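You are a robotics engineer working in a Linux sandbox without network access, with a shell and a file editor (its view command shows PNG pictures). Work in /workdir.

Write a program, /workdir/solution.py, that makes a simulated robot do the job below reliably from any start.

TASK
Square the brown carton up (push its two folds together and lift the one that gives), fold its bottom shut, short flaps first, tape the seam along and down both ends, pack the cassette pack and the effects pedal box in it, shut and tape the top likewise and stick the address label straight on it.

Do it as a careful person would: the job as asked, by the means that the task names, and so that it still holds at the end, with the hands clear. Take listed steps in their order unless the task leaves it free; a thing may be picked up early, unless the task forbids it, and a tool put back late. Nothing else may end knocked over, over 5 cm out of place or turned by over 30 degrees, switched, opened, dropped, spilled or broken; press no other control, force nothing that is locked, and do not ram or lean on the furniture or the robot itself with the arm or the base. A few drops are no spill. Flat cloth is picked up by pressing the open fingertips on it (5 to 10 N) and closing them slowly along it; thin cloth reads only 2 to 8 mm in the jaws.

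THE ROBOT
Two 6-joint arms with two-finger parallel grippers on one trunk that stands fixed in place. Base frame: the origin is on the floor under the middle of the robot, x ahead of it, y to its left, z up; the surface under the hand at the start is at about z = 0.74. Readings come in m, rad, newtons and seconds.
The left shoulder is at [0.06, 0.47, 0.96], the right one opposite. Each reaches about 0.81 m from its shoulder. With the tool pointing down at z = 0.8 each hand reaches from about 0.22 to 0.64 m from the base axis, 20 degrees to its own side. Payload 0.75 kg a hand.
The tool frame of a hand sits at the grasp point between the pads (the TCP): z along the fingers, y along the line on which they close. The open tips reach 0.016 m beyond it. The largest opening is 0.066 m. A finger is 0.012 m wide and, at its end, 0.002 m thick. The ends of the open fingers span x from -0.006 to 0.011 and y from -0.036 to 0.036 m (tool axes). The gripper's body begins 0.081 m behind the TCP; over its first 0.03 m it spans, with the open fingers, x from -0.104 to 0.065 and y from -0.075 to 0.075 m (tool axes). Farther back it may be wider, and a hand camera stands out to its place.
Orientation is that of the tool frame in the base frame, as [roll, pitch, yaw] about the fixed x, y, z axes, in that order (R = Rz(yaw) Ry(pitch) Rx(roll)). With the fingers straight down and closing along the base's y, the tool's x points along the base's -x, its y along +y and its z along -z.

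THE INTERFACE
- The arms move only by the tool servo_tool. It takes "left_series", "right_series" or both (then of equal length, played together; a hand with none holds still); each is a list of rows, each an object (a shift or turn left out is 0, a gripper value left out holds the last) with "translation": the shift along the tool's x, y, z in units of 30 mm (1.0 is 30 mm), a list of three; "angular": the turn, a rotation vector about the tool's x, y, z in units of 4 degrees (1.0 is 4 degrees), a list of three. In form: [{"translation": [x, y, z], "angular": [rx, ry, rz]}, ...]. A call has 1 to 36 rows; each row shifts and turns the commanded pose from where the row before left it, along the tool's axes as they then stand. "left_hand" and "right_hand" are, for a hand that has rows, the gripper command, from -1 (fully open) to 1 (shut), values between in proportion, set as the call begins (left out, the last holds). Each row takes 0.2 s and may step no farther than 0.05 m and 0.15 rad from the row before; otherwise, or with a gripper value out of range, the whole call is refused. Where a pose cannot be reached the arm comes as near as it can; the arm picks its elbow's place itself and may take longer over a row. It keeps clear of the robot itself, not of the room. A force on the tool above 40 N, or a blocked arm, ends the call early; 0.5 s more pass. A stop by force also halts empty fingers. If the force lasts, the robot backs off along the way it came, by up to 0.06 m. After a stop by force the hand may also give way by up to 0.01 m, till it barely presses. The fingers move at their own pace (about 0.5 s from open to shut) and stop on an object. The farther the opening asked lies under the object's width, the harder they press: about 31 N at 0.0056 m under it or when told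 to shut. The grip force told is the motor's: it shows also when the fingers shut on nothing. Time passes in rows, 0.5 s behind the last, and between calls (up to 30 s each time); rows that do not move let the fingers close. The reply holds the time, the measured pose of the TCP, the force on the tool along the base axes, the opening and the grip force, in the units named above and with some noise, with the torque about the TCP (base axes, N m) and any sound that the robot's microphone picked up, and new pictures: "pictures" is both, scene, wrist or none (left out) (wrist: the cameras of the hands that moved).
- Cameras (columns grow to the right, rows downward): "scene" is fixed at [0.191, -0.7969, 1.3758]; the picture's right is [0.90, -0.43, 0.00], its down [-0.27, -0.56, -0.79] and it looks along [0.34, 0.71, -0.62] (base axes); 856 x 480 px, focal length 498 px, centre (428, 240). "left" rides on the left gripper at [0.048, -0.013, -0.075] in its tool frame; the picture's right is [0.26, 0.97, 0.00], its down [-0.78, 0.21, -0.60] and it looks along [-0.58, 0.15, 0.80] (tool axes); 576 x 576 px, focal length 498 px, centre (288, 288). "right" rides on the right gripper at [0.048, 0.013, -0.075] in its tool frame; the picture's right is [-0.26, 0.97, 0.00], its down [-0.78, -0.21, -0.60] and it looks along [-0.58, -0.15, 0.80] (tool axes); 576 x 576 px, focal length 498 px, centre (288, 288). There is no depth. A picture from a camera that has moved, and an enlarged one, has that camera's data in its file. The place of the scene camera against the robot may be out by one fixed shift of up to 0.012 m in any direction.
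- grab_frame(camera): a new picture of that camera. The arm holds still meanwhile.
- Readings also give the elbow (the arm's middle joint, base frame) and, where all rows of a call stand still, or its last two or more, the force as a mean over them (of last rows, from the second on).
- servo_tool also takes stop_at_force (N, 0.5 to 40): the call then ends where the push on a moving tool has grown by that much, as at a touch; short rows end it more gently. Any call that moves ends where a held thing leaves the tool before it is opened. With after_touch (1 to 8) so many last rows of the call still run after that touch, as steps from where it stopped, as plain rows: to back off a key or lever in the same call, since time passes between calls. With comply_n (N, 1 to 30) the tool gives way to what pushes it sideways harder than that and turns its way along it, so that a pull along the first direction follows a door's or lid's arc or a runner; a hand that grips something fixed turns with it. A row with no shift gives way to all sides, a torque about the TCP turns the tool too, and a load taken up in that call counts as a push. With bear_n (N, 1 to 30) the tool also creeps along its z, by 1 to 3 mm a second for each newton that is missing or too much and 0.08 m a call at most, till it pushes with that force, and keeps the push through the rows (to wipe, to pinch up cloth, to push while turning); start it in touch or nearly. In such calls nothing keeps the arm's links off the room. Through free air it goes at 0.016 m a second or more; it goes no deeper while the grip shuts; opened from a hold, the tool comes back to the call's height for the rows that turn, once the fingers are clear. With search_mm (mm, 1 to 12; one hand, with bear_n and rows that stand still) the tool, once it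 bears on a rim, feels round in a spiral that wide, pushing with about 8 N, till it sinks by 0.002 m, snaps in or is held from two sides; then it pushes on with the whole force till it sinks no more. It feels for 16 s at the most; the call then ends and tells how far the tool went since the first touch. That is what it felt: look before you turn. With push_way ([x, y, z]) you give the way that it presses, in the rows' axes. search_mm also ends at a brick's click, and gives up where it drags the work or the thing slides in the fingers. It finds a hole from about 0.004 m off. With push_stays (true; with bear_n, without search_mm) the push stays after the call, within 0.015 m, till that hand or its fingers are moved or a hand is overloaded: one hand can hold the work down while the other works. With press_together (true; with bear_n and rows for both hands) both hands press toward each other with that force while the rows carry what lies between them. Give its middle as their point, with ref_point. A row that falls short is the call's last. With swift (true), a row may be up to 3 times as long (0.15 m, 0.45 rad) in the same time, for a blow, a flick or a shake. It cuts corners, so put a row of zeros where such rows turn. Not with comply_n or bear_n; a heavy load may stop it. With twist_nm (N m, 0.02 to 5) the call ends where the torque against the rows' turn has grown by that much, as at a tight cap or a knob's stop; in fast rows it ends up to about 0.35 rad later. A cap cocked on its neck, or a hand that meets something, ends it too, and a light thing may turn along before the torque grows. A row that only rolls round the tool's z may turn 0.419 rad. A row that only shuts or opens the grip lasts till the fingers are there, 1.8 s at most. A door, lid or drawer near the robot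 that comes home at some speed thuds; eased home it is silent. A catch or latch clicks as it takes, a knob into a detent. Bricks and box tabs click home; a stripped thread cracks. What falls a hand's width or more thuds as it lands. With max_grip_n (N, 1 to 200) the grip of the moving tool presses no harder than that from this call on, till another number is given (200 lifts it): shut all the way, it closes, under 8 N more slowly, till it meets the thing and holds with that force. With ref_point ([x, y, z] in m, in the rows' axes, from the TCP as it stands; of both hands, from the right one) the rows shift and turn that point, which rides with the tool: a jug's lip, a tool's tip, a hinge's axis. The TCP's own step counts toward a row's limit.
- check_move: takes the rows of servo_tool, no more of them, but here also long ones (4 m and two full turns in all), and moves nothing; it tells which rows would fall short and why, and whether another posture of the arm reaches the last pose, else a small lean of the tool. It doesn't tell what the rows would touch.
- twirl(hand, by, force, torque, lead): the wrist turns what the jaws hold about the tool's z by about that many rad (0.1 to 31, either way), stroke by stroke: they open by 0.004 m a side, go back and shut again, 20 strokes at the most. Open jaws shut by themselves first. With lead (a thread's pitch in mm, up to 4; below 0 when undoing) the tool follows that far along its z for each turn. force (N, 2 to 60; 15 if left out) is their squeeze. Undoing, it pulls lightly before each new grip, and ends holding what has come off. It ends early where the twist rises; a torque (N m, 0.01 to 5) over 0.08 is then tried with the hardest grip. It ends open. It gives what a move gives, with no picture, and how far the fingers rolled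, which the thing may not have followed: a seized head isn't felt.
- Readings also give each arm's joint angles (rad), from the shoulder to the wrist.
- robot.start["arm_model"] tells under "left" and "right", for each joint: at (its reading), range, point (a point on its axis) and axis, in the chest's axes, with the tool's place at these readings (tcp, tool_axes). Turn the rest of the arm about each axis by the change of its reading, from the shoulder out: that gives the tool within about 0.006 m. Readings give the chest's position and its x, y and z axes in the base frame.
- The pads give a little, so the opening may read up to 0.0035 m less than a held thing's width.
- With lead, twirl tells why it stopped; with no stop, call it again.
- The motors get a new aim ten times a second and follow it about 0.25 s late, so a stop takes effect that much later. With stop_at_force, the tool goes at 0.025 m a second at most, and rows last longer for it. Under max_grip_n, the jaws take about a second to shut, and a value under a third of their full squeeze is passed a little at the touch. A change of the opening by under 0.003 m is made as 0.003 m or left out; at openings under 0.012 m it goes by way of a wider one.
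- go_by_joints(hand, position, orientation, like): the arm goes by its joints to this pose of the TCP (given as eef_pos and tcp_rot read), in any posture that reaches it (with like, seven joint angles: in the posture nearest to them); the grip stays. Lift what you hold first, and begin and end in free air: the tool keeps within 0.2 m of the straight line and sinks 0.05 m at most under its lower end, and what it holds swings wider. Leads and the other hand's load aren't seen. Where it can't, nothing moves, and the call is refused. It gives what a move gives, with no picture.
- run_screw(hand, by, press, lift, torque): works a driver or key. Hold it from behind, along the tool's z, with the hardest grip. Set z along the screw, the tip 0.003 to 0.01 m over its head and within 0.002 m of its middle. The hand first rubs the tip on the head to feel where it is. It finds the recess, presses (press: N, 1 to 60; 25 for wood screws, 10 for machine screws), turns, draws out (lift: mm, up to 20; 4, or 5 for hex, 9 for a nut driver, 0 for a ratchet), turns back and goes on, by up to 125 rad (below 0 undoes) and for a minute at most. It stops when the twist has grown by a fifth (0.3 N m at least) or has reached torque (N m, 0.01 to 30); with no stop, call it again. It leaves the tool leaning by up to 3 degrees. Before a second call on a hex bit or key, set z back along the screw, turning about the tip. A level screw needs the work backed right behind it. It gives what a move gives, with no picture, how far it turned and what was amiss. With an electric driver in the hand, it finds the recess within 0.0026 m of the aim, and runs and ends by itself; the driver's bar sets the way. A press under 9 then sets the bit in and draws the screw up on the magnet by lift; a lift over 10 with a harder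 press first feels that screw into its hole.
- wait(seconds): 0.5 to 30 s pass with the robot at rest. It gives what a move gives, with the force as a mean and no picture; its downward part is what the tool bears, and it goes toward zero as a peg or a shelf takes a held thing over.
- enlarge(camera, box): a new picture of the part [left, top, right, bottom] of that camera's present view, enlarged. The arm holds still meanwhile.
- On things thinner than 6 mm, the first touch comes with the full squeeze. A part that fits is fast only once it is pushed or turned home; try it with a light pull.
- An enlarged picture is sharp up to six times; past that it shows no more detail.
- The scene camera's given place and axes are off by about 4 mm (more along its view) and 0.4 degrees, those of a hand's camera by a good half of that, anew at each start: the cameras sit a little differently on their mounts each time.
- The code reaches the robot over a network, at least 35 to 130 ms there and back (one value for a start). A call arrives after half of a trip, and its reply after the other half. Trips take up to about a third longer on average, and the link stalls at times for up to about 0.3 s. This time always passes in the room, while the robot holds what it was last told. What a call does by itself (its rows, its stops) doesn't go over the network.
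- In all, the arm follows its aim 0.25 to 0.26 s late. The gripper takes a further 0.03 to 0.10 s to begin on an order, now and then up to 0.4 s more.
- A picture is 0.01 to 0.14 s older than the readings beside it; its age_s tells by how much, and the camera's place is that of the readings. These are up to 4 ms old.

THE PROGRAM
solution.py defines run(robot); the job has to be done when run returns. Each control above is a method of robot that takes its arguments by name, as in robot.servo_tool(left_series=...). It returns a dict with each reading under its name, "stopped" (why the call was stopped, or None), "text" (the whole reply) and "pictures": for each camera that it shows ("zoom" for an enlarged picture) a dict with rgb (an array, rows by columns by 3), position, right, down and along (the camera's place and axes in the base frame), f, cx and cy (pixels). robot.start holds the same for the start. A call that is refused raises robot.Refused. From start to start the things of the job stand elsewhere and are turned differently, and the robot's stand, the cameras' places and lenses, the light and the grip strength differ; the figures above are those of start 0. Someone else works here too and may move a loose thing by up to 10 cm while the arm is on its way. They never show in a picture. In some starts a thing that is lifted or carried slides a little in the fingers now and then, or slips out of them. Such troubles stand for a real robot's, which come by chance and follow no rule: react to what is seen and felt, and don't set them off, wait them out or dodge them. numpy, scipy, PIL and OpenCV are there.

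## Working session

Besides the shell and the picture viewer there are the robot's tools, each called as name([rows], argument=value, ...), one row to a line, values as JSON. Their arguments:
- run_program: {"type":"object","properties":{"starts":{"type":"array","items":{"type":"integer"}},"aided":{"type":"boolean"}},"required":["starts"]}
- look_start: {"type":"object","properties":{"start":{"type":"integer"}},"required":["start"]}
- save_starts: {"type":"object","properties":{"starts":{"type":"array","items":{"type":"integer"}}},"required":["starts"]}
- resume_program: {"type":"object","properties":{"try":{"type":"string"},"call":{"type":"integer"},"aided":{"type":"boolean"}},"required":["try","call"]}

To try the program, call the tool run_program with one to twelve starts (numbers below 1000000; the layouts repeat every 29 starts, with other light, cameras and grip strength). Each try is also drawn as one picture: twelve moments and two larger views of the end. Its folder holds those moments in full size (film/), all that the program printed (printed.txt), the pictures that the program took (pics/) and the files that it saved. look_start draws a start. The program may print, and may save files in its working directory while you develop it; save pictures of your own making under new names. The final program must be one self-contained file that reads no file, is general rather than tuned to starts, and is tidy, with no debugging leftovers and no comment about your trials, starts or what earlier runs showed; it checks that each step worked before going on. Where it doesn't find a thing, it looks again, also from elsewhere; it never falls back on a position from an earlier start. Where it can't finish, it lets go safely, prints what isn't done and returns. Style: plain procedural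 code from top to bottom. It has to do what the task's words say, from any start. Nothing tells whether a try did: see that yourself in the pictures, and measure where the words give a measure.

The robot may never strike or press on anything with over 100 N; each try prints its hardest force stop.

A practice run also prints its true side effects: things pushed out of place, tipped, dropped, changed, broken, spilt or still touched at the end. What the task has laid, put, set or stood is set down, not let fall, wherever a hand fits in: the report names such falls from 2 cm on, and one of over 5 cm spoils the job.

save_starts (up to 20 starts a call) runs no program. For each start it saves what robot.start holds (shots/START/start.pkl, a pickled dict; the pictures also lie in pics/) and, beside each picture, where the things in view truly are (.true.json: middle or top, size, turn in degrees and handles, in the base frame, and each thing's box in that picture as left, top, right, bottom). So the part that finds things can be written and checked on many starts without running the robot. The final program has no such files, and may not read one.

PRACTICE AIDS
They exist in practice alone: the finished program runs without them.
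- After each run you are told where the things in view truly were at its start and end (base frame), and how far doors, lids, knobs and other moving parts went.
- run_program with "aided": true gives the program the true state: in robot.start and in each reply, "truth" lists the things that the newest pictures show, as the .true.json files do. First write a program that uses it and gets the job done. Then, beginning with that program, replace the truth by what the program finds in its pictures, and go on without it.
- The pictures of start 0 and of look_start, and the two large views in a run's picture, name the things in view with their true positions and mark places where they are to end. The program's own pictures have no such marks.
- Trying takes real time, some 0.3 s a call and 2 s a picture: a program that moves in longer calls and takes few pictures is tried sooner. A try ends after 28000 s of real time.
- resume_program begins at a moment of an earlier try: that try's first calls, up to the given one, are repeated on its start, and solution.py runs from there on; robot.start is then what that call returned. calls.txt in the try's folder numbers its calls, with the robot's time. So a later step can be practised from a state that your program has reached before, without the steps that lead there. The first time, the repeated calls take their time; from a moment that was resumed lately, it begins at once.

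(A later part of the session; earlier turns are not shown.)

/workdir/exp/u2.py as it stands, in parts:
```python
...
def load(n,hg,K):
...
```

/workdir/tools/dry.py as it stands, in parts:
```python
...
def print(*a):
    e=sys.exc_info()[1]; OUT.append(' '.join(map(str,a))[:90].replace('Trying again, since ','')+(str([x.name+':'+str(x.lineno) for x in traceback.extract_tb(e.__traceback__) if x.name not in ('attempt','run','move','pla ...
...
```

```bash
cd /workdir; cat f/64_fold.py f/66_tape.py f/68_pack.py
```

```text
# ---------------------------------------------------------------- folding the flaps

def pinch_wall(wall):
    def poses_at(pose):
        return [astride(wall, z, pose[wall]) for z in (0.11, 0.09, 0.05, -0.007)]

    _, over, *down = reach_for(RIGHT, CARTON, poses_at, 0.04)
    move(RIGHT, over)
    settle(RIGHT)
    move(RIGHT, *down, step=0.015)
    close_on(RIGHT, 'carton', 0.003, 0.0025)


def leave_wall():
    press(RIGHT, NO_FORCE)
    grip(RIGHT, 0.033)
    p, R = aim(RIGHT)
    move(RIGHT, (p + UP * 0.057, R), (p + UP * 0.117, frame(lean(R[:, 0], 12), R[:, 0])), step=0.015)


def recentre():
    """Slides the open carton back to its site."""
    pose = S.pose[CARTON].copy()
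    by = vec(*(S.site - pose[:3])[:2], wrap(S.site[2] - pose[2]))
    if norm(by * vec(1, 1, 0.002)) < 0.012:
        return
    pinch_wall(NEAR)
    note_carton(vec(*S.site, *pose[3:]))
    move(RIGHT, moved(aim(RIGHT), UP * 0.006), astride(NEAR, -0.001), astride(NEAR, -0.007), step=0.005, spin=2)
    leave_wall()
    look_at_carton(RIGHT)


def fold_end_a():
    """Creases the short flap at end A against its wall, so that it stays down. The right hand holds end B."""
    if S.pose[CARTON][END_A] > 70:
        return
    recentre()
    pinch_wall(END_B)
    press(RIGHT, -UP * 10)
    approach(LEFT, *(creasing(*key) for key in CREASE), grip_to=WIDE)
    move(LEFT, creasing(*CREASE[1]))
    settle(LEFT)
    move(LEFT, *(creasing(*key) for key in between(CREASE[1:], 4)))
    for opening in (0.052, 0.04, 0.028, 0.016):
        grip(LEFT, opening)
        move(LEFT, creasing(0.93 * opening - 0.002, -0.032, 22, opening))
    pause(12)
    out = [(0.016, -0.032, 22), (0.045, -0.03, 22), (0.04, 0.03, 25), (0, 0.06, 35), (-0.05, 0.09, 40)]
    move(LEFT, *(creasing(*key, 0.055) for key in between(out, 3)), grip=0.055)
    if look_at_carton(LEFT, expect={END_A: 95})[END_A] < 70:
        raise Trouble('a short flap does not stay down')


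def take_flap(flap):
    """The left hand pinches a long flap."""
    def poses_at(pose):
        return [pinching(flap, -0.05, 0.075), pinching(flap, -0.012, 0.064), *swinging(flap, pose[flap], SWING)]

    _, before, on, *_ = reach_for(LEFT, CARTON, poses_at, 0.04)
    move(LEFT, before)
    settle(LEFT)
    move(LEFT, on, step=0.01)
    close_on(LEFT, 'flap', 0.003, 0.0025)


def swing(flap, start, end):
    move(LEFT, *((*pose, -UP * 6) for pose in swinging(flap, start, end)), spin=4)


def leave_flap(flap):
    pause(8)
    swing(flap, SWING, 48)
    press(LEFT, NO_FORCE)
    move(LEFT, aim(LEFT), aim(LEFT), grip=0.018)
    shift(LEFT, -aim(LEFT)[1][:, 2] * 0.075, step=0.012)
    if look_at_carton(LEFT, expect={flap: 45, END_B: 87})[flap] < 34:
        raise Trouble('a long flap springs back too far')


def fold_end_b():
    """The right hand holds the short flap at end B down while the left one folds the far flap over it."""
    if min(S.pose[CARTON][[FAR, END_B]]) > 34:
        return
    take_flap(FAR)
    swing(FAR, S.pose[CARTON][FAR], 0)
    if S.force[RIGHT].any():
        leave_wall()
    approach(RIGHT, *(poking(*key) for key in POKE), grip_to=0)
    move(RIGHT, poking(*POKE[1]))
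    settle(RIGHT)
    move(RIGHT, *(poking(*key) for key in between(POKE[1:], 4)))
    swing(FAR, 0, 45)
    move(RIGHT, *(poking(*key) for key in between(POKE[-1:] + UNPOKE, 3)))
    shift(RIGHT, -S.d * 0.04 - S.f * 0.05 + UP * 0.04)
    swing(FAR, 45, SWING)
    park(RIGHT)
    leave_flap(FAR)
    if S.pose[CARTON][END_B] < 34:
        raise Trouble('a short flap came up again')


def fold_near_flap():
    take_flap(NEAR)
    swing(NEAR, S.pose[CARTON][NEAR], SWING)
    leave_flap(NEAR)


def hold_shut():
    """The left hand presses both long flaps down."""
    reach_for(LEFT, CARTON, lambda pose: [holding(0.11, 0.1), holding(0.06, 0.065), holding(0.06, 0)], WIDE)
    move(LEFT, holding(0.06, 0.065))
    settle(LEFT)
    move(LEFT, holding(0.06, 0.015), step=0.008)
    move(LEFT, (*holding(0.06, 0), -UP * 15), step=0.004, grip=0.05)
    S.way_out[LEFT] = [holding(0.06, 0), holding(0.06, 0.065), holding(0.11, 0.1)]
    pose = look_at_carton(expect=None if is_taped() else {NEAR: 88, FAR: 88})
    if lag(LEFT)[2] < -0.012 or min(pose[[NEAR, FAR]]) < 60:
        raise Trouble('the long flaps do not lie flat')
    note_carton(vec(*pose[:4], 90, 90, 90, 90))


def fold_flaps():
    attempt(fold_end_a)
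    attempt(fold_end_b)
    attempt(fold_near_flap)


# ---------------------------------------------------------------- taping

def see_gun():
    """Measures how the gun sits in the right hand."""
    (p, R), (origin, axes), model = where(RIGHT), S.gun, gun_model()

    def seat(x):
        Q = rot(np.radians(x[3:]))
        return Q @ origin + x[:3], Q @ axes

    def shape(x):
        return [p + (seat(x)[0] + part @ seat(x)[1].T) @ R.T for part in model]

    views = [close_up(p + R @ (origin + axes @ ROLL), 0.16), picture(RIGHT)]
    guesses = [vec(0, 0, 0, 0, by, 0) for by in (-16, -8, 0, 8, 16)]
    x, _, quality = best_fit(views, shape, guesses, (0.002, 0.001, 0.002, 1, 4, 1), GUN)
    if quality < GOOD_FIT:
        raise Trouble('the tape gun is not in the hand as it should be')
    S.gun = origin, axes = seat(x)
    take_up(RIGHT, np.vstack([balls_in(box, 0.02) for box in gun_boxes(origin, axes)]), WEIGHT[GUN], origin + axes @ vec(0.04, -0.01, 0))
    S.contact[RIGHT] = origin + axes @ ROLLER


def roll(*keys, off=NO_FORCE, step=0.005):
    move(RIGHT, *(moved(taping(*key), off) for key in keys), step=step, spin=4)


def take_gun():
    pose_at = best_gun_grip()
    pick(RIGHT, GUN, pose_at, 0.05, 0.024, [pose_at(S.pose[GUN], z) for z in (0.03, 0.12)])
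    (p, R), (origin, axes) = where(RIGHT), axes_of(S.pose[GUN], GUN_HEIGHT)
    S.gun = R.T @ (origin - p), R.T @ axes
    move(RIGHT, pose_at(S.pose[GUN], 0.03), pose_at(S.pose[GUN], 0.12), step=0.012)
    see_gun()


def get_ready_to_tape():
    """The left hand holds the flaps shut, and the right one brings the gun's roller to end B."""
    hold_shut()
    take_gun()
    approach(RIGHT, taping(-0.17, 0.09, 80), *tape_way())
    see_gun()
    roll((-0.17, 0.025, 80), (-0.15, -0.02, 110), (-0.135, -0.05, 125), step=0.01)
    settle(RIGHT)
    see_gun()


def run_tape():
    """Runs the tape up end B, along the seam and down end A, and cuts it."""
    at, r = END + ROLLER_RADIUS, ROLLER_RADIUS
    press(LEFT, -UP * 18)
    roll((-at - 0.008, -0.055, 125))
    wall = feel(RIGHT, taping(-at, -0.055, 125), S.d * 5.5)
    roll((-at, -0.01, 125, 5.5, 1), (-at, -0.01, 125), (-at - 0.003, 0.01, 115), (-END - 0.005, 0.022, 95), (-0.098, 0.02, 80), off=wall)
    top = feel(RIGHT, moved(taping(-0.098, r, 80), wall), -UP * 7)
    roll((-0.05, r, 74, 1, -7), (0.01, r, 70, 1, -7), off=wall + top)

    del S.way_out[LEFT]
    move(LEFT, holding(0.06, 0), holding(0.06, 0.008), holding(0.075, 0.02), holding(0.12, 0.03), step=0.006)
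    approach(LEFT, steadying(0.045, 0.035), steadying(0, 0.01), steadying(0, 0), grip_to=0)
    move(LEFT, steadying(0, 0.01), step=0.012)
    move(LEFT, steadying(0, 0), (*steadying(0, 0), -UP * 22), step=0.005)

    roll((0.06, r, 56, 1, -9), (0.098, r, 45, 1, -9), (0.098, r, 45), (0.105, 0.024, 42), (END + 0.024, 0.02, 38),
         (at + 0.012, -0.012, 32), off=wall + top)
    wall = top + feel(RIGHT, moved(taping(at, -0.012, 32), top), -S.d * 5.5)
    S.heard = ''
    roll((at, -0.035, 28, -5.5, -1), (at, -0.055, 25, -5.5, -1), (at, -0.055, 35, -4), (at, -0.055, 55, -4), off=wall)
    if 'snap' not in S.heard:
        roll((at, -0.06, 65, -4), (at, -0.06, 55, -4), off=wall)
    roll((at, -0.055, 55), (at + 0.015, -0.06, 55), (at + 0.028, -0.065, 55), off=wall)
    if 'snap' not in S.heard:
        raise Trouble('the tape was not cut')

    move(LEFT, steadying(0, 0), steadying(0.01, 0.025), steadying(0.08, 0.09), step=0.01)
    park(LEFT)
    roll(*TAPE_EXIT, step=0.02)


def put_gun_back():
    see_gun()
    end, _ = gun_return()
    approach(RIGHT, moved(end, UP * 0.11), end)
    see_gun()
    set_down(RIGHT, *gun_return())


def tape_seam():
    attempt(get_ready_to_tape)
    run_tape()
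    put_gun_back()
    park(RIGHT)
    S.taped.add(S.rim)
    look_at_carton()
    seam, *ends = tape_shares()
    if seam < 0.5:
        S.taped.remove(S.rim)
    if min(seam, *ends) < 0.5:
        raise Trouble('the tape does not lie along the seam and down both ends')


# ---------------------------------------------------------------- turning over and packing

def turn_over():
    """Both hands clamp the carton by its ends and roll it onto its taped bottom."""
    make_room(swept(working_moves(S.site)[:2]))
    pose = look_at_carton()
    keys = flip_keys(pose, S.site)
    for h, above in ((RIGHT, UP * 0.08 - S.f * 0.05), (LEFT, UP * 0.1)):
        poses = [each[:2] for each in flip_poses(h, keys)]
        approach(h, moved(poses[0], above), *poses, grip_to=WIDE * (h == LEFT))
        move(h, poses[0], step=0.015)
    if has_moved(pose, look_at_carton()):
        raise Trouble('the carton is not where it was')
    keys = flip_keys(S.pose[CARTON], S.site)[1:]
    for h in HANDS:
        move(h, flip_poses(h, keys)[0], step=0.01)
        settle(h)
    steps = [4, 4, 6, 6] + [4] * 9 + [16, 4, 4]
    rows = [row for a, b, count in zip(keys, keys[1:], steps) for row in between([a, b], count)]
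    play({h: flip_poses(h, rows[:-8]) for h in HANDS})
    play({h: flip_poses(h, rows[-8:]) for h in HANDS})
    S.rim = UPRIGHT
    note_carton(vec(*S.site, 0, 0, 0, 0, 0))
    move(LEFT, moved(aim(LEFT), S.d * 0.005 + UP * 0.05), moved(aim(LEFT), S.d * 0.04 + UP * 0.17))
    shift(RIGHT, -S.f * 0.08 - S.d * 0.02 + UP * 0.2)
    for h in HANDS:
        park(h)
    look_at_carton()


def bring_near(name):
    """Moves one of the goods, from hand to hand if need be, to where the right hand can load it from."""
    zone = site_balls(S.pose[CARTON])
    for need in (0.02, -0.03, -0.05, -0.06):
        if loading_worth(name, S.pose[name]) > need:
            return
        margin, place = new_place(name, zone, loading_worth)
        if margin < 0.003:
            margin, place = max((margin, place), new_place(name, zone, handing_worth), key=lambda found: found[0])
        if margin < -0.008:
            break
        carry(name, place)
    raise Trouble(f'the {name} cannot be brought near the carton')


def pack(name):
    """The right hand sets one of the goods on the carton's floor."""
    look_again(name)
    recentre()
    bring_near(name)
    pick(RIGHT, name, partial(loading_grip, name), WIDE, GOODS[name][1] - 0.0015,
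         [loading_grip(name, S.pose[name], LOAD_LIFT), *loading_way(name)])
    move(RIGHT, loading_grip(name, S.pose[name], 0.03), loading_grip(name, S.pose[name], LOAD_LIFT))
    look_at_carton()
    way = loading_way(name)
    move(RIGHT, way[0])
    settle(RIGHT)
    move(RIGHT, *way[1:], step=0.008)
    if lag(RIGHT)[2] < -0.01:
        move(RIGHT, *way[::-1], step=0.008)
        raise Trouble(f'the {name} did not go down to the floor')
    del S.held[RIGHT]
    take_up(RIGHT)
    move(RIGHT, way[-1], way[-1], grip=WIDE)
    move(RIGHT, moved(way[-1], UP * 0.04), moved(way[-1], UP * 0.19 + S.f * 0.005), step=0.012)
    park(RIGHT)
    look_at_carton()
    if not is_packed(name):
        locate(name)
        raise Trouble(f'the {name} is not in the carton')


# ---------------------------------------------------------------- the label

def take_label():
    """The left hand peels the label off its feeder."""
    look_again(LABEL)
    S.skew = label_skew()
    way = label_way if plans(LEFT, label_way(S.pose[LABEL], S.skew)) else peeling
    reach_for(LEFT, LABEL, lambda pose: way(pose, S.skew), 0.03)
    _, before, on, *peel, lifted = peeling(S.pose[LABEL], S.skew)
    move(LEFT, before, step=0.01)
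    settle(LEFT)
    move(LEFT, on, step=0.005)
    grip(LEFT, 0)
    move(LEFT, *peel, step=0.005)
    move(LEFT, lifted)
    if is_on_feeder():
        raise Trouble('the label is still on its feeder')
    look_at_carton()
    bring(LEFT, *(laying(*key, S.skew) for key in LAY))


def is_on_feeder():
    """Whether the scene camera shows the label on its feeder."""
    view = close_up(S.things[LABEL][0][0], 0.16)
    sheet = placed(grid(np.linspace(-0.05, 0.01, 7), np.linspace(-0.03, 0.03, 7), [FEEDER_TOP]), S.pose[LABEL])
    held = behind_balls(view.p, sheet, (where(LEFT)[0] - heading(S.pose[LABEL][2]) * 0.06)[None], 0.07)
    seen = sheet[visible(view, sheet, np.zeros((0, 4, 3)), LABEL) & ~held]
    return len(seen) > 10 and sample(colours(view)['white'], project(view, seen)).mean() > 0.5


def stick_label():
    """The left hand lays the label on, and the right one presses it down."""
    settle(LEFT)
    move(LEFT, *(laying(*key, S.skew) for key in LAY[1:]), step=0.005)
    approach(RIGHT, dabbing(-0.05, 0.06), dabbing(-0.045, 0), dabbing(0.05, 0), grip_to=0.04)
    dab(-0.045, False)
    move(LEFT, laying(0.043, 0.016, S.skew), grip=0.012)
    move(LEFT, laying(0.05, 0.018, S.skew), laying(0.11, 0.018, S.skew), step=0.004)
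    move(LEFT, laying(0.17, 0.08, S.skew), step=0.012)
    park(LEFT)
    for s in (-0.02, 0.005, 0.028, 0.05):
        dab(s)
    move(RIGHT, dabbing(0.05, 0.08))
    park(RIGHT)


def dab(s, lift=True):
    if S.force[RIGHT].any():
        shift(RIGHT, UP * 0.012, step=0.006)
    move(RIGHT, dabbing(s, 0.012), step=0.012)
    move(RIGHT, dabbing(s, 0), (*dabbing(s, 0), -UP * 8), step=0.005)
    if lift:
        move(RIGHT, dabbing(s, 0), dabbing(s, 0.012), step=0.006)


def label_on_carton():
    """The label's place along and across the carton's top, and its angle to the seam."""
    def shape(pose):
        return [part + UP * (S.rim + TOP - FEEDER_TOP) for part in shape_of(LABEL)(pose)]

    pose = look_at_carton()
    view, _ = sight_of(patch(np.linspace(-0.06, 0.06, 7), np.linspace(-0.07, 0, 5), [TOP]), UP)
    guesses = [vec(*on_carton(s, LABEL_SIDE, 0)[:2], pose[2] + by) for s in (-0.015, 0, 0.015) for by in (-10, 0, 10)]
    label, _, quality = best_fit([view], shape, guesses, (0.008, 0.008, 5), CARTON)
    sheet = placed(grid(np.linspace(-0.05, 0.05, 7), (-0.033, 0.033), [S.rim + TOP]), label)
    if quality < GOOD_FIT or sample(colours(view)['white'], project(view, sheet)).mean() < 0.3:
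        raise Trouble('the label is not on the carton')
    middle = at_height(label, S.rim) - S.c
    return middle @ S.d, middle @ S.f, label[2] - pose[2]
```

```bash
cd /workdir; sed -n '/shut_and_tape/,$p' runs/113_start29/log.txt | cut -c1-150 | grep -vE "^\[[0-9]+\] +> " | head -90; grep -rl "broken" runs/*/ 2>/dev/null | head
```

```text
[257]       carton [ 0.452 -0.148] [129.  -0.   1.   0.   0.  -1.] q0.20 err [3. 3.] 0 z0.866 tilt90 lw89 f0 l0 b0 r0
[271]   !! servo_tool stopped in row 2 (left hand): the held thing left the tool; the comman
[275]   !! servo_tool stopped in row 1 (left hand): the held thing left the tool; the comman
[282]       carton [ 0.451 -0.149] [130.  -2.   1.  97.  -2.   0.] q0.25 err [3. 3.] 1 z0.867 tilt90 lw88 f0 l0 b0 r101
[287]       carton [ 0.451 -0.149] [130.  -2.   0.  94.   0.   1.] q0.25 err [3. 2.] 1 z0.867 tilt90 lw88 f0 l0 b0 r101
[314]       carton [ 0.448 -0.151] [129.  -2.  -0.  92.  45.  85.] q0.28 err [4. 4.] 1 z0.866 tilt90 lw89 f43 l88 b0 r101
[318]       carton [ 0.448 -0.151] [128.  -2.  -1.  93.  44.  87.] q0.26 err [5. 3.] 0 z0.866 tilt90 lw89 f43 l88 b0 r101
[330]       carton [ 0.45  -0.149] [127.  -1.  44.  97.  42.  87.] q0.27 err [5. 3.] 0 z0.866 tilt90 lw89 f42 l87 b43 r101
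[336]       carton [ 0.451 -0.148] [127.  -1.  42.  97.  43.  86.] q0.27 err [6. 3.] 0 z0.866 tilt90 lw89 f42 l87 b43 r101
[341]       carton [ 0.451 -0.149] [127.  -1.  84.  95.  95.  86.] q0.28 err [6. 3.] 0 z0.866 tilt90 lw89 f90 l90 b90 r101
[346]       see tape gun [  0.531  -0.584 -10.477] err [ 8.3  0.2 -0.5] q0.29
[357]       gun psi 45.2 [138.  34. 125.] q0.42 err [7. 0. 5.]
[364]       gun psi 45.7 [135.  33. 127.] q0.33 err [4. 2. 4.]
[371]       gun psi 45.7 [135.  34. 127.] q0.31 err [5. 2. 4.]
[376]       feel right [-1.5  2.   0. ] lag [-1.  -0.9 -4.1]
[380]       feel right [0.  0.  4.9] lag [ 2.2  1.2 -0.2]
[391]       feel right [ 0.7 -0.9  0. ] lag [-0.9 -0.5 -4.1]
[392]   !! servo_tool  heard: rip, snap
[399]       gun psi 47.6 [132.  40. 130.] q0.35 err [4. 3. 2.]
[406]       gun psi 50.0 [129.  33. 137.] q0.42 err [7. 2. 5.]
[417]       see tape gun [ 0.535 -0.584 -5.048] err [ 8.4  0.3 -0. ] q0.29
[420]       carton [ 0.45  -0.149] [127.  -1.  90.  90.  90.  90.] q0.19 err [6. 2.] 0 z0.866 tilt90 lw89 fNone l90 b90 rNone
[429]        tape [1. 1. 1.]
[430]       carton [ 0.45  -0.149] [127.  -1.  90.  90.  90.  90.] q0.20 err [6. 2.] 0 z0.866 tilt90 lw89 f90 l90 b90 r101
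[439]       carton [ 0.45  -0.149] [127.  -1.  90.  90.  90.  90.] q0.19 err [7. 2.] -0 z0.866 tilt90 lw89 f90 l90 b90 r101
[455]       carton [ 0.454 -0.148] [129.   0.   1.  -0.  -1.  -1.] q0.21 err [5. 2.] 0 z0.792 tilt90 lw89 f0 l0 bNone rNone
[456]       see effects  [  0.363   0.141 -47.622] err [5.6 1.  0.4] q0.34
[456]       place eff loading_worth 19 [ 0.343  0.098 64.941]
[461]       see effects  [  0.361   0.139 -47.258] err [ 4.2 -1.3  0.7] q0.40
[474]       see effects  [ 0.343  0.096 64.368] err [ 2.6 -2.9  0.4] q0.53
[483]       see effects  [ 0.345  0.1   64.151] err [4.8 0.7 0.2] q0.56
[490]       carton [ 0.454 -0.148] [129.   0.   1.  -1.  -1.   0.] q0.21 err [5. 2.] 0 z0.792 tilt90 lwNone f0 l0 b1 r0
[498]       carton [ 0.454 -0.148] [129.   1.   3.  -1.  -1.   1.] q0.18 err [5. 2.] -0 z0.792 tilt90 lw89 f0 l0 bNone rNone
[499]        packed 1.0
[500]       see cassette [  0.504   0.112 -60.355] err [ 3.9 -0.2  0.6] q0.34
[500]       place cas loading_worth 18 [ 0.389  0.076 43.234]
[505]       see cassette [  0.502   0.113 -60.316] err [1.6 0.8 0.7] q0.34
[511]   !! servo_tool  heard: crack
[519]       see cassette [ 0.39   0.075 42.67 ] err [ 5.3  0.9 -0.3] q0.32
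[527]       see cassette [ 0.389  0.077 43.815] err [3.9 3.2 0.8] q0.46
[534]       carton [ 0.454 -0.148] [129.   0.   3.  -1.  -1.  -1.] q0.19 err [5. 1.] 0 z0.792 tilt90 lw89 f0 l0 b1 r0
[543]       carton [ 0.456 -0.149] [129.   1.   3.   2.  -1.  -1.] q0.17 err [5. 1.] -0 z0.792 tilt90 lw89 f0 l0 bNone rNone
[544]        packed 1.0
[549]       carton [ 0.449 -0.149] [129.   0.   5.   3.  -3.  -3.] q0.17 err [-1.  1.] -0 z0.792 tilt90 lw89 f0 l0 b1 r0
[564]   !! servo_tool stopped in row 1 (left hand): the held thing left the tool; the comman
[568]   !! servo_tool stopped in row 2 (left hand): the held thing left the tool; the comman
[574]       carton [ 0.452 -0.144] [128.   1.   0.  98.  -1.   1.] q0.20 err [6. 1.] 1 z0.792 tilt90 lw89 f0 l0 b1 r102
[579]       carton [ 0.452 -0.144] [128.   1.  -0.  96.   1.   2.] q0.20 err [5. 2.] 1 z0.792 tilt90 lw89 f0 l0 b1 r102
[606]       carton [ 0.451 -0.143] [128.   0.   0.  93.  44.  83.] q0.24 err [5. 1.] 1 z0.792 tilt90 lw89 f0 l85 b42 r102
[610]       carton [ 0.447 -0.146] [127.   0.   4.  93.  37.  85.] q0.23 err [ 1. -2.] 0 z0.792 tilt90 lw89 f0 l85 b42 r102
[622]       carton [ 0.45  -0.142] [128.   1.  44.  98.  41.  84.] q0.24 err [7. 1.] 1 z0.792 tilt90 lw89 f42 l87 b41 r102
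[628]       carton [ 0.451 -0.141] [127.   1.  42.  98.  42.  85.] q0.25 err [7. 3.] 0 z0.792 tilt90 lw89 f42 l87 b41 r102
[633]       carton [ 0.451 -0.142] [127.   1.  86.  95.  97.  84.] q0.21 err [7. 2.] -0 z0.792 tilt90 lw89 f90 l90 b90 r102
[638]       see tape gun [ 0.535 -0.583 -5.158] err [ 7.5  0.6 -0.2] q0.27
[646]       gun psi 43.6 [139.  34. 121.] q0.42 err [7. 1. 5.]
[650]       gun psi 43.4 [138.  33. 121.] q0.34 err [4. 2. 4.]
[655]       gun psi 43.0 [139.  34. 121.] q0.30 err [5. 2. 4.]
[660]       feel right [-1.7  2.3  0. ] lag [ 0.1 -1.1 -3.3]
[661]   !! servo_tool  heard: snap, rip, rip
[664]       feel right [0.  0.  4.4] lag [ 0.1 -0.3 -0.1]
[677]       feel right [ 0.6 -0.8  0. ] lag [ 1.3  2.2 -1.4]
[678]   !! servo_tool  heard: rip, snap, rip, snap
[686]       gun psi 47.0 [133.  42. 129.] q0.32 err [3. 2. 3.]
[693]       gun psi 51.2 [125.  33. 141.] q0.42 err [7. 1. 5.]
[702]       see tape gun [ 0.536 -0.582 -5.738] err [9.  0.6 0.3] q0.28
[705]       carton [ 0.451 -0.142] [127.   1.  90.  90.  90.  90.] q0.16 err [7. 2.] 0 z0.792 tilt90 lw89 f90 l90 bNone rNone
[714]        tape [1. 1. 1.]
[715]       see label [  0.618   0.032 141.844] err [6.4 2.  0.8] q0.65
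[715]       skew 7.5
[720]       see label [  0.618   0.032 140.574] err [ 6.   1.6 -0.4] q0.47
[728]       carton [ 0.451 -0.142] [127.   1.  90.  90.  90.  90.] q0.16 err [7. 1.] 0 z0.792 tilt90 lw89 f90 l90 b90 r102
[759]       carton [ 0.45 -0.14] [127.   1.  90.  90.  90.  90.] q0.18 err [7. 2.] -0 z0.792 tilt90 lw89 fNone l90 bNone rNone
[760]        label [  0.507 -36.403   1.759]
[760] END cpu 168
```

View /workdir/runs/113_start29/film.png

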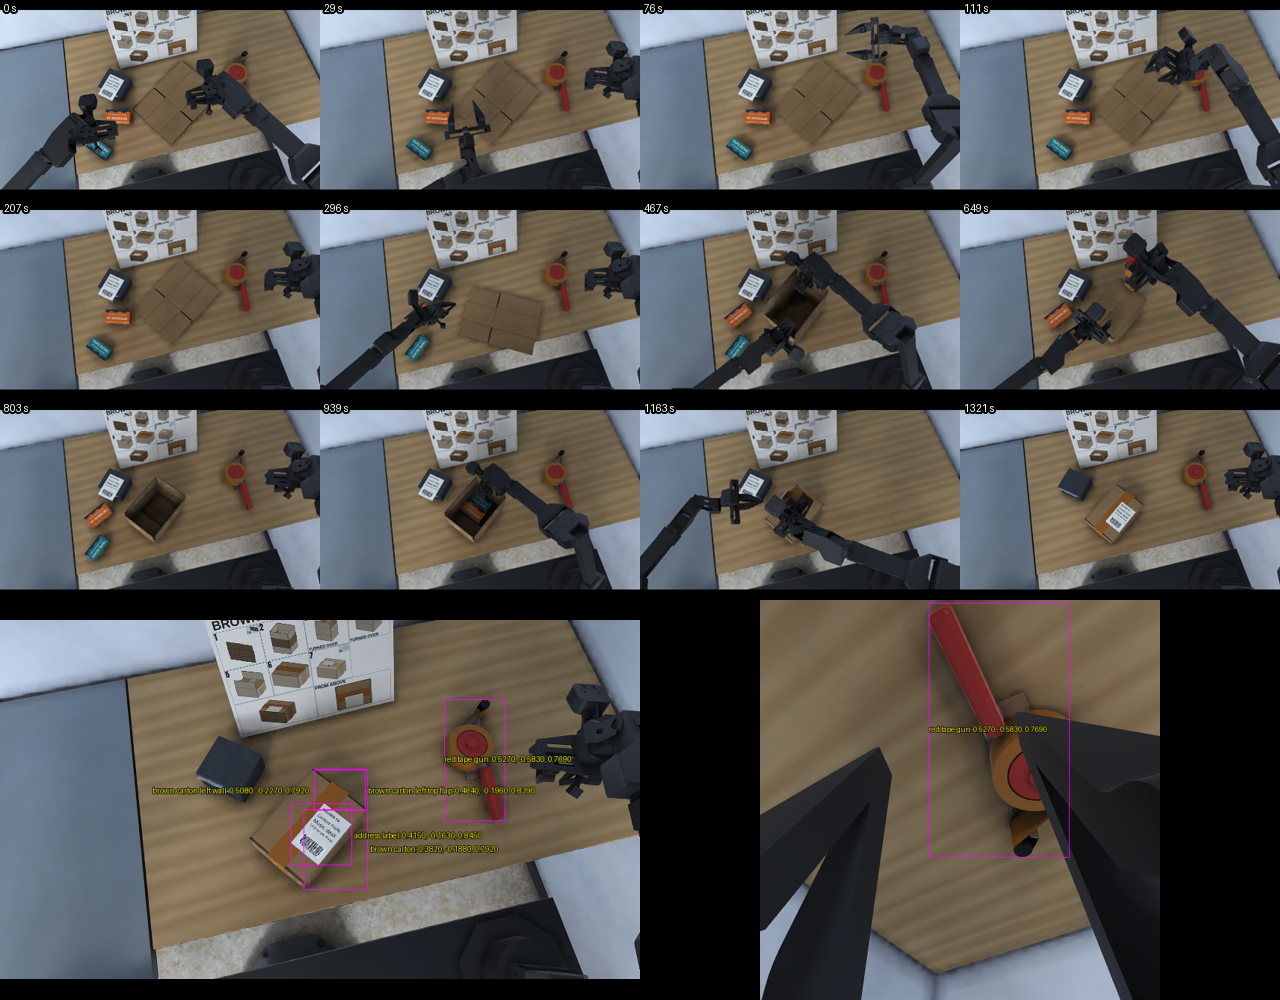

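```bash
cd /workdir; grep -E "^\[(50[6-9]|51[0-6])\]" runs/113_start29/verbose.txt | cut -c1-160; grep -E "^\[(65[6-9]|66[0-6]|67[6-9]|680)\]" runs/113_start29/verbose.txt | cut -c1-160; python3 - <<'E'
import pickle,glob
import numpy as np
for d in sorted(glob.glob('/workdir/runs/1*')):
    try: f=open(d+'/rec.pkl','rb')
    except: continue
    g={'left':[], 'right':[]}; cr=[]
    try:
        while True:
            x=pickle.load(f)
            if x[0]=='reply':
                r=x[3]
                for h in g:
                    if r.get(h+'_width',0)>0.035 and r.get(h+'_gripper_force',0)>8: g[h].append(r[h+'_gripper_force'])
                if 'crack' in (r.get('heard') or ''): cr.append(x[1])
    except Exception: pass
    if g['left'] or g['right']: print(d[-12:],{h:(round(np.median(v),1),max(v)) for h,v in g.items() if v},cr)
E
```

```text
[506]     pick 1885 l [0.501 0.115 0.839] lag [-0.2  0.3 -1.7] F [0. 0. 0.] [ 2. -1.  3.] w 66.1
[507]     settle 464 l [0.5   0.115 0.838] lag [ 0.3  0.1 -1.1] F [0. 0. 0.] [ 1. -1.  2.] w 66.1
[508]     pick 1888 l [0.501 0.115 0.81 ] lag [-0.6  0.5 -1.5] F [0. 0. 0.] [ 1. -1.  2.] w 66.1
[509]     pick 1888 l [0.501 0.115 0.796] lag [-0.7  0.1 -1.1] F [0. 0. 0.] [ 1. -0.  2.] w 66.1
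[510]     close_on 1872 l [0.501 0.115 0.796] lag [-1.   0.1 -0.8] F [0. 0. 0.] [-0.  2.  7.] w 49.0
[510]     > set_down left
[511]   !! servo_tool  heard: crack
[511]     haul 1904 l [0.392 0.079 0.825] lag [-1.5 -1.1  0.4] F [0. 0. 0.] [-4.  5. -2.] w 49.0
[512]     set_down 1912 l [0.393 0.08  0.811] lag [-1.7 -1.6 -1.2] F [0. 0. 0.] [ 2. -2. -1.] w 49.0
[513]     settle 464 l [0.392 0.08  0.811] lag [-1.5 -1.7 -0.7] F [0. 0. 0.] [ 1. -2.  0.] w 49.0
[514]     settle 471 l [0.391 0.079 0.81 ] lag [-0.  -1.1  0.4] F [0. 0. 0.] [ 0. -0.  3.] w 49.0
[515]     set_down 1914 l [0.39  0.076 0.806] lag [  0.6   2.3 -13. ] F [0. 0. 0.] [-6.  8. 19.] w 49.0
[516]     set_down 1918 l [0.39  0.076 0.801] lag [ 1.1  2.1 -6.1] F [0. 0. 0.] [ 1. -1. -1.] w 66.1
[656]     run_tape 2312 l [ 0.411 -0.086  0.866] lag [-0.3 -2.6 -5.1] F [  0.   0. -18.] [-0. -3. 21.] w 49.9
[657]     roll 2286 r [ 0.615 -0.348  0.919] lag [-1.2  0.6  1.3] F [0. 0. 0.] [10. -2. -7.] w 21.7
[657]    > feel right
[658]   !! servo_tool  heard: rip
[658]     feel 437 r [ 0.609 -0.341  0.919] lag [ 0.8 -2.3 -1.6] F [-3.  4.  0.] [12. -5. -6.] w 22.0
[659]     feel 437 r [ 0.609 -0.341  0.92 ] lag [-0.3 -0.9 -2.3] F [-3.  4.  0.] [12. -6. -6.] w 22.0
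[660]     feel 444 r [ 0.608 -0.341  0.92 ] lag [ 0.1 -1.1 -3.3] F [-3.  4.  0.] [13. -4. -6.] w 22.0
[660]       feel right [-1.7  2.3  0. ] lag [ 0.1 -1.1 -3.3]
[661]   !! servo_tool  heard: snap, rip, rip
[662]     roll 2286 r [ 0.517 -0.215  1.049] lag [-0.2 -0.3  2.3] F [0. 0. 0.] [ 8.  3. -2.] w 22.0
[662]    > feel right
[663]   !! servo_tool  heard: rip
[663]     feel 437 r [ 0.517 -0.215  1.047] lag [-5.5 -2.3 -4.4] F [ 0.  0. -7.] [ 6.  3. 13.] w 22.0
[664]     feel 444 r [ 0.515 -0.215  1.047] lag [ 0.1 -0.3 -0.1] F [ 0.  0. -7.] [ 0. -0. -0.] w 21.7
[664]       feel right [0.  0.  4.4] lag [ 0.1 -0.3 -0.1]
[665]   !! servo_tool  heard: rip, rip, rip
[665]     roll 2286 r [ 0.43  -0.104  1.045] lag [ 3.  -1.7  0.6] F [-1.  1. -7.] [-2. -5.  1.] w 21.7
[666]     run_tape 2320 l [ 0.376 -0.041  0.89 ] lag [0.1 0.1 1. ] F [0. 0. 0.] [ 4. -7. -2.] w 49.9
[676]   !! servo_tool  heard: rip
[676]     feel 437 r [0.3   0.069 0.961] lag [ 1.   2.  -0.9] F [ 3. -4.  0.] [-2. 15. -5.] w 22.3
[677]     feel 444 r [0.3   0.068 0.962] lag [ 1.3  2.2 -1.4] F [ 3. -4.  0.] [-2. 16. -4.] w 22.3
[677]       feel right [ 0.6 -0.8  0. ] lag [ 1.3  2.2 -1.4]
[678]   !! servo_tool  heard: rip, snap, rip, snap
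[678]     roll 2286 r [0.337 0.022 0.966] lag [-1.2  0.5 -3.9] F [ 2. -3.  0.] [-1. 12. -4.] w 22.3
[679]     roll 2286 r [0.323 0.042 0.953] lag [0.1 0.2 1. ] F [0. 0. 0.] [-1. -9. -3.] w 22.3
[680]     run_tape 2336 l [0.468 0.016 0.944] lag [0.4 0.2 0.1] F [0. 0. 0.] [ 8. -5. -2.] w 0.0
s/100_start9 {'left': (np.float64(32.6), 33.3)} []
s/101_start9 {'left': (np.float64(32.6), 33.0)} []
s/102_start9 {'left': (np.float64(33.0), 33.2), 'right': (np.float64(32.5), 33.1)} []
s/103_start9 {'left': (np.float64(32.4), 32.8), 'right': (np.float64(32.8), 32.9)} []
s/104_start9 {'left': (np.float64(32.6), 33.0), 'right': (np.float64(32.5), 32.9)} []
s/106_start1 {'left': (np.float64(20.8), 21.6)} []
/106_start13 {'left': (np.float64(28.0), 28.8)} []
/106_start20 {'left': (np.float64(31.4), 32.9), 'right': (np.float64(32.2), 32.7)} []
/107_start30 {'left': (np.float64(30.2), 32.4)} []
/107_start42 {'right': (np.float64(32.4), 33.3)} []
/107_start49 {'left': (np.float64(31.5), 32.2)} []
/111_start30 {'left': (np.float64(31.5), 32.7), 'right': (np.float64(32.2), 32.8)} []
/111_start42 {'left': (np.float64(32.6), 33.0), 'right': (np.float64(32.7), 33.2)} []
/111_start74 {'left': (np.float64(25.2), 25.4), 'right': (np.float64(25.8), 26.2)} []
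/111_start78 {'left': (np.float64(26.8), 28.3), 'right': (np.float64(27.4), 27.8)} []
/113_start29 {'left': (np.float64(27.9), 29.2), 'right': (np.float64(28.3), 29.1)} [511]
/113_start31 {'left': (np.float64(31.8), 32.3)} []
/113_start32 {'left': (np.float64(32.8), 33.2)} []
/113_start34 {'left': (np.float64(26.8), 27.4), 'right': (np.float64(26.9), 27.2)} []
```

```bash
cd /workdir; for d in runs/10[4-9]* runs/11*; do [ -f $d/log.txt ] && { n=$(grep -c snap $d/log.txt); [ $n -gt 0 ] && { echo $d; grep -E "snap|run_tape" $d/log.txt | cut -c1-90; }; }; done; ls x exp | head -80
```

```text
runs/104_start9
[638]  > run_tape
[643]   !! servo_tool  ['heard: snap, rip, rip']
[659]   !! servo_tool  ['heard: rip, rip, snap, rip, snap']
runs/105_start9
[529] > run_tape2
[577]   !! servo_tool  ['heard: snap']
[577]    key [ 0.12  -0.055 50.    -4.     0.   ] [116.    1.1 -53.7] snap
runs/106_start16
[312]   > run_tape
[332]   !! servo_tool  heard: rip, snap
runs/106_start20
[403]   > run_tape
[425]   !! servo_tool  heard: rip, rip, snap
runs/107_start45
[320]   > run_tape
[341]   !! servo_tool  heard: rip, rip, snap
runs/111_start30
[449]   > run_tape
[470]   !! servo_tool  heard: rip, snap
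[742]   > run_tape
[747]   !! servo_tool  heard: snap, rip, rip
[764]   !! servo_tool  heard: rip, rip, snap, rip, snap
runs/111_start42
[355]   > run_tape
[376]   !! servo_tool  heard: rip, rip, snap
[651]   > run_tape
[657]   !! servo_tool  heard: snap, rip, rip
[675]   !! servo_tool  heard: rip, snap, rip, snap
runs/111_start74
[408]   > run_tape
[430]   !! servo_tool  heard: rip, snap
runs/111_start78
[350]   > run_tape
[371]   !! servo_tool  heard: rip, rip, snap
[637]   > run_tape
[643]   !! servo_tool  heard: snap, rip, rip
[660]   !! servo_tool  heard: rip, snap, rip, snap
runs/113_start29
[371]   > run_tape
[392]   !! servo_tool  heard: rip, snap
[655]   > run_tape
[661]   !! servo_tool  heard: snap, rip, rip
[678]   !! servo_tool  heard: rip, snap, rip, snap
runs/113_start34
[350]   > run_tape
[371]   !! servo_tool  heard: rip, rip, snap
[643]   > run_tape
[649]   !! servo_tool  heard: snap, rip, rip
[667]   !! servo_tool  heard: rip, rip, snap, rip, snap
exp:
b1.py
b2.py
b3.py
b4.py
c1.py
c2.py
cal1.py
e1.py
e2.py
e3.py
e4.py
f1.py
f10.py
f11.py
f12.py
f13.py
f14.py
f2.py
f3.py
f4.py
f5.py
f6.py
f7.py
f8.py
f9.py
fl1.py
fl2.py
fl3.py
fl4.py
g1.py
g2.py
id1.py
id2.py
id3.py
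k1.py
l1.py
p1.py
r1.py
s1.py
s2.py
s3.py
t1.py
t10.py
t11.py
t12.py
t13.py
t14.py
t2.py
t3.py
t4.py
t5.py
t6.py
t7.py
t8.py
t9.py
u1.py
u2.py
u3.py

x:
a.py
b.py
c1.py
c2.py
dev.py
dev2.py
hooks.py
id.py
pb.py
q1.py
```

```bash
cd /workdir; cat f/30_see.py | sed -n 1,254p
```

```text
# ---------------------------------------------------------------- seeing

SCENE = 'scene'


def mount(h):
    """Where a hand's camera sits, in tool axes."""
    s = SIDE[h]
    return vec(0.048, 0.013 * s, -0.075), frame(vec(-0.579, -0.153 * s, 0.801), vec(-0.255 * s, 0.967, 0))


def view_of(picture, camera):
    """A picture with its camera's pose as the robot reports it."""
    R = frame(vec(picture['along']), vec(picture['right']))
    return SimpleNamespace(rgb=picture['rgb'], camera=camera, p=vec(picture['position']), R=R, f=picture['f'],
                           middle=vec(picture['cx'], picture['cy']) - 0.5,
                           q={h: S.q[h] - S.offset[h] for h in HANDS}, width=dict(S.width))


def true_pose(view, offset, errors):
    """The camera's real pose, given the joint offsets and the errors of the cameras' mounts."""
    error = errors[view.camera]
    p, R = view.p + view.R @ error[:3], view.R @ rot(error[3:])
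    if view.camera == SCENE:
        return p, R
    q = view.q[view.camera]
    (a, b), (Ra, Rb) = tool_pose(view.camera, vec(q, q + offset[view.camera]))
    return b + Rb @ Ra.T @ (p - a), Rb @ Ra.T @ R


def corrected(view):
    p, R = true_pose(view, S.offset, S.camera_error)
    return SimpleNamespace(**{**vars(view), 'p': p, 'R': R})


def raw_view(camera):
    return view_of(S.robot.grab_frame(camera=camera)['pictures'][camera], camera)


def picture(camera):
    return corrected(raw_view(camera))


def raw_close_up(point, radius):
    """An enlarged scene picture that shows a ball of this radius."""
    scene = corrected(S.scene)
    size = vec(scene.rgb.shape[1::-1])
    half = np.minimum(size / size[1] * radius * scene.f / ((point - scene.p) @ scene.R[:, 2]), size / 2)
    middle = np.clip(project(scene, point), half, size - half)
    box = [int(round(x)) for x in np.r_[middle - half, middle + half]]
    return view_of(S.robot.enlarge(camera=SCENE, box=box)['pictures']['zoom'], SCENE)


def close_up(point, radius):
    return corrected(raw_close_up(point, radius))


def project(view, points):
    d = (points - view.p) @ view.R
    return view.middle + view.f * d[..., :2] / np.maximum(d[..., 2:], 0.01)


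def inside(view, pixels, margin=2):
    return ((pixels > margin) & (pixels < vec(view.rgb.shape[1::-1]) - margin - 1)).all(-1)


def sample(image, pixels):
    """The image's values at an array of pixel positions."""
    flat = pixels.reshape(-1, 2).astype(np.float32)
    padded = np.resize(flat, (len(flat) // 1000 + 1, 1000, 2))
    values = cv2.remap(image, padded, None, cv2.INTER_LINEAR, borderMode=cv2.BORDER_REPLICATE)
    return values.reshape(-1, *image.shape[2:])[:len(flat)].reshape(pixels.shape[:-1] + image.shape[2:])


def behind_balls(eye, points, centres, radii):
    """Which points are hidden from the eye by the balls."""
    rays, centres = unit(points - eye), centres - eye
    along = rays @ centres.T
    return (((centres ** 2).sum(-1) - along ** 2 < radii ** 2) & (along > 0)
            & (along < norm(points - eye)[:, None])).any(1)


def behind_arms(view, points):
    hidden = np.zeros(len(points), bool)
    for h in HANDS:
        centres, radii = arm_balls(h, (view.q[h] + S.offset[h])[None], view.width[h], carried=False)
        apart = norm(centres[0] - view.p) > radii + 0.012
        hidden |= behind_balls(view.p, points, centres[0][apart], radii[apart] * 1.1 + 0.002)
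    return hidden


def looking(h, eye, target, roll):
    """The tool pose that puts the hand's camera at the eye, turned toward the target."""
    along = unit(target - eye)
    p, R = mount(h)
    R = frame(along, turn(along, roll) @ np.cross(along, vec(0.6, 0.1, 0.8))) @ R.T
    return eye - R @ p, R


def tints(rgb):
    """Redness, yellowness and brightness, all as logarithms."""
    r, g, b = np.moveaxis(np.log(cv2.GaussianBlur(rgb.astype(np.float32), (0, 0), 0.8) + 5), -1, 0)
    return np.dstack([r - g, g - b, g])


def table_tint(views):
    points = grid(np.arange(0.35, 0.65, 0.01), np.arange(-0.65, 0.25, 0.01), [TABLE])
    pixels = [project(view, points) for view in views]
    values = np.vstack([sample(tints(view.rgb), at)[inside(view, at)] for view, at in zip(views, pixels)])
    return np.median(values[values[:, 1] > np.percentile(values[:, 1], 85) - 0.15], 0)


def ramp(x, zero, one):
    return np.clip((x - zero) / (one - zero), 0, 1)


def placed(points, poses):
    """The points of a thing that stands at (x, y, yaw), for one pose or an array of them."""
    poses = vec(poses)
    R = about_axis(2, np.radians(poses[..., 2]))
    return points @ np.swapaxes(R, -1, -2) + (poses * vec(1, 1, 0))[..., None, :]


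def grid(*axes):
    return vec(list(product(*axes)))


def match(view, marks, poses):
    """For each pose (x, y, yaw), how well a thing's marks (map, points, weight) agree with a picture."""
    pixels = [project(view, placed(points, poses)) for _, points, _ in marks]
    return sum(weight * (sample(values, at) * inside(view, at)).mean(-1)
               for (values, _, weight), at in zip(marks, pixels))


def scan(view, marks, low, high, allowed=lambda poses: True):
    """The pose in a range that matches best, and its score."""
    count = int(np.clip(np.prod((vec(high) - low) / vec(0.016, 0.016, 12)), 3000, 90000))
    poses, spread = S.rng.uniform(low, high, (count, 3)), vec(0.012, 0.012, 8)
    for _ in range(6):
        scores = np.concatenate([match(view, marks, poses[k:k + 5000]) for k in range(0, len(poses), 5000)])
        scores = scores * allowed(poses)
        best = poses[np.argsort(-scores)[:100]]
        poses = np.vstack([best, np.clip(np.repeat(best, 25, 0) + S.rng.normal(0, spread, (2500, 3)), low, high)])
        spread = spread * 0.6
    return best[0], scores.max()


# ---------------------------------------------------------------- fitting shapes to edges
# A shape is a function from a list of numbers to (faces, lines): the parallelograms that
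# can hide something, and the lines along which the picture should show an edge.

def face(corner, a, b):
    return vec(corner, corner + a, corner + a + b, corner + b)


def faces_of(box):
    middle, R, half = box
    e = 2 * (R * half).T
    low = middle - e.sum(0) / 2
    return vec([face(low + k * e[i], e[i - 1], e[i - 2]) for i in range(3) for k in (0, 1)])


def outline(loops):
    return np.stack([loops, np.roll(loops, -1, -2)], -2).reshape(-1, 2, 3)


def behind_faces(eye, points, faces):
    a, b = faces[:, 1] - faces[:, 0], faces[:, 3] - faces[:, 0]
    local = np.linalg.inv(np.stack([a, b, unit(np.cross(a, b))], -1))
    start = np.einsum('fij,fj->fi', local, eye - faces[:, 0])
    end = np.einsum('fij,nfj->nfi', local, points[:, None] - faces[:, 0])
    crosses = (start[:, 2] * end[..., 2] < 0) & (np.abs(end[..., 2]) > 0.001)
    share = start[:, 2] / np.where(crosses, start[:, 2] - end[..., 2], 1)
    hit = start[:, :2] + share[..., None] * (end - start)[..., :2]
    return (crosses & (np.abs(hit - 0.5) < 0.495).all(-1)).any(1)


def visible(view, points, faces, name):
    others = [faces_of(box) for other, boxes in S.things.items() if other not in (name, 'unseen') for box in boxes]
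    return (inside(view, project(view, points), 4) & ((points - view.p) @ view.R[:, 2] > 0.03)
            & ~behind_arms(view, points) & ~behind_faces(view.p, points, np.vstack([faces, *others])))


def cut_up(shape, x):
    """A function that gives the ends of the shape's lines, cut into short pieces."""
    lines = shape(x)[1]
    single = np.unique(np.round(lines.mean(1) * 2000 + 0.123), axis=0, return_index=True)[1]
    counts = np.maximum(np.round(norm(lines[single, 1] - lines[single, 0]) / 0.014), 1).astype(int)
    index = np.repeat(single, counts)
    shares = np.vstack([(np.arange(n)[:, None] + vec(0, 1)) / n for n in counts])[..., None]
    return lambda y: (lambda ends: ends[:, :1] + shares * (ends[:, 1:] - ends[:, :1]))(shape(y)[1][index])


def edge_profiles(view, ends, reach):
    """How much of an edge the picture shows at each pixel across each piece, from 0 to 1."""
    if not hasattr(view, 'levels'):
        view.levels = np.log(cv2.GaussianBlur(view.rgb.astype('f4'), (0, 0), 0.7) + 10)
    a, b = np.moveaxis(project(view, ends), 1, 0)
    normals = unit((b - a)[:, ::-1] * vec(1, -1) + 1e-9)
    along = a[:, None] + np.linspace(0.05, 0.95, 8)[:, None] * (b - a)[:, None]
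    across = np.arange(-reach - 1, reach + 2)[:, None] * normals[:, None]
    levels = sample(view.levels, along[:, None] + across[:, :, None]).mean(2)
    steps = levels[:, 2:] - levels[:, :-2]
    steps = norm(steps) + 2 * norm(steps - steps.mean(-1, keepdims=True))
    apart = (a + b)[:, None] / 2 - (a + b) / 2
    beside = (np.abs((apart * normals).sum(-1)) < 3.5) & (np.abs(normals @ normals.T) > 0.95)
    shared = (beside * np.maximum(1 - norm(apart) / (norm(b - a) + 1), 0)).sum(0)
    return steps / (steps + 0.12), normals, np.minimum(norm(b - a) / 8, 1) / shared


def fit(views, shape, guess, spread, name, rounds=(1, 0.5, 0.2, 0.08)):
    """The numbers near the guess with which the shape's lines lie best on the pictures' edges.

    Also gives the score of the fit, in all and for each visible piece of line.
    """
    guess, spread = vec(guess), vec(spread)
    x, pieces = guess, cut_up(shape, guess)
    for scale in rounds:
        ends = pieces(x)
        moved = vec([pieces(x + step).mean(1) for step in np.diag(spread * 0.01)])
        tables, slopes, length = [], [], 0
        for view in views:
            seen = visible(view, ends.mean(1), shape(x)[0], name)
            if seen.any():
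                profiles, normals, weights = edge_profiles(view, ends[seen], 60)
                shifts = project(view, moved[:, seen]) - project(view, ends[seen].mean(1))
                slopes.append((shifts * normals).sum(-1) * 100)
                profiles = profiles - cv2.blur(profiles, (25, 1))
                slop = max(0.0008, 0.004 * scale) * view.f / norm(ends.mean((0, 1)) - view.p)
                tables.append(weights[:, None] * cv2.GaussianBlur(
                    cv2.dilate(profiles, np.ones((1, 1 + 2 * int(slop)))), (0, 0), max(0.7, slop / 2), sigmaY=0.01))
                length += weights.sum()
        if length < 8:
            return guess, 0, 0
        table, slope = np.vstack(tables), np.hstack(slopes)
        table[:, [0, -1]] = 0
        steps = S.rng.normal(0, scale, (1500, len(x))) * S.rng.uniform(0, 1.3, (1500, 1))
        for k in range(6):
            columns = np.clip(np.round(steps @ slope) + 60, 0, 120).astype(int)
            scores = table[np.arange(len(table)), columns].sum(1)
            order = np.argsort(0.25 * (((x - guess) / spread + steps) ** 2).sum(1) - scores)[:20]
            best, score = steps[order], scores[order[0]]
            change = S.rng.normal(0, scale * 0.5 * 0.65 ** k, (500, len(x))) * (S.rng.random((500, len(x))) < 0.6)
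            steps = np.vstack([best, np.repeat(best, 25, 0) + change])
        x = x + best[0] * spread
    return x, score - 0.06 * length, score / length


def best_fit(views, shape, guesses, spread, name):
    rough = [fit(views, shape, guess, spread, name, (1, 0.3)) for guess in guesses] if len(guesses) > 1 else []
    starts = [x for x, _, _ in sorted(rough, key=lambda found: -found[1])[:3]] or guesses
    return max((fit(views, shape, x, spread, name) for x in starts), key=lambda found: found[1])
```

```bash
cd /workdir; cat tools/pics.py; python3 tools/pics.py 113_start29 703 714 3 520; sed -n '/^def tape_shares/,/^def is_packed/p;/^def sight_of/,/^def /p' f/50_find.py
```

```text
# pics.py RUN from to [cols] [width]
exec(open('/workdir/tools/rp.py').read())
a=sys.argv; ims=[]
for x in records(a[1]):
    if x[0]=='reply' and int(a[2])<=x[1]<=int(a[3]) and x[3]['pictures']:
        for k,p in decode(x[3])['pictures'].items():
            im=np.ascontiguousarray(p['rgb']); cv2.putText(im,f'{x[1]} {k}',(5,30),0,1,(255,255,0),2); ims.append(im)
tile(ims,int(a[4]) if len(a)>4 else 3,int(a[5]) if len(a)>5 else 440)
def sight_of(points, way):
    """The picture that shows the most of these points on the carton, and which of them it shows."""
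    best = None, np.zeros(len(points), bool)
    for view in carton_views(points.mean(0), way):
        seen = visible(view, points + way * 0.006, standing(S.pose[CARTON])[0], CARTON)
        if seen.mean() > 0.7:
            return view, seen
        if seen.sum() > best[1].sum():
            best = view, seen
    if best[1].mean() < 0.4:
        raise Trouble('no camera can see that part of the carton')
    return best


def patch(s, w, z):
def tape_shares():
    """How much tape there is along the seam and down each end."""
    along, down = np.linspace(-0.095, 0.095, 12), np.linspace(-0.03, -0.008, 5)
    shares = [tape_share(patch(along, (-0.008, 0.008), [TOP]), UP)]
    return shares + [tape_share(patch([END * side], (-0.008, 0.008), down), S.d * side) for side in (1, -1)]
```

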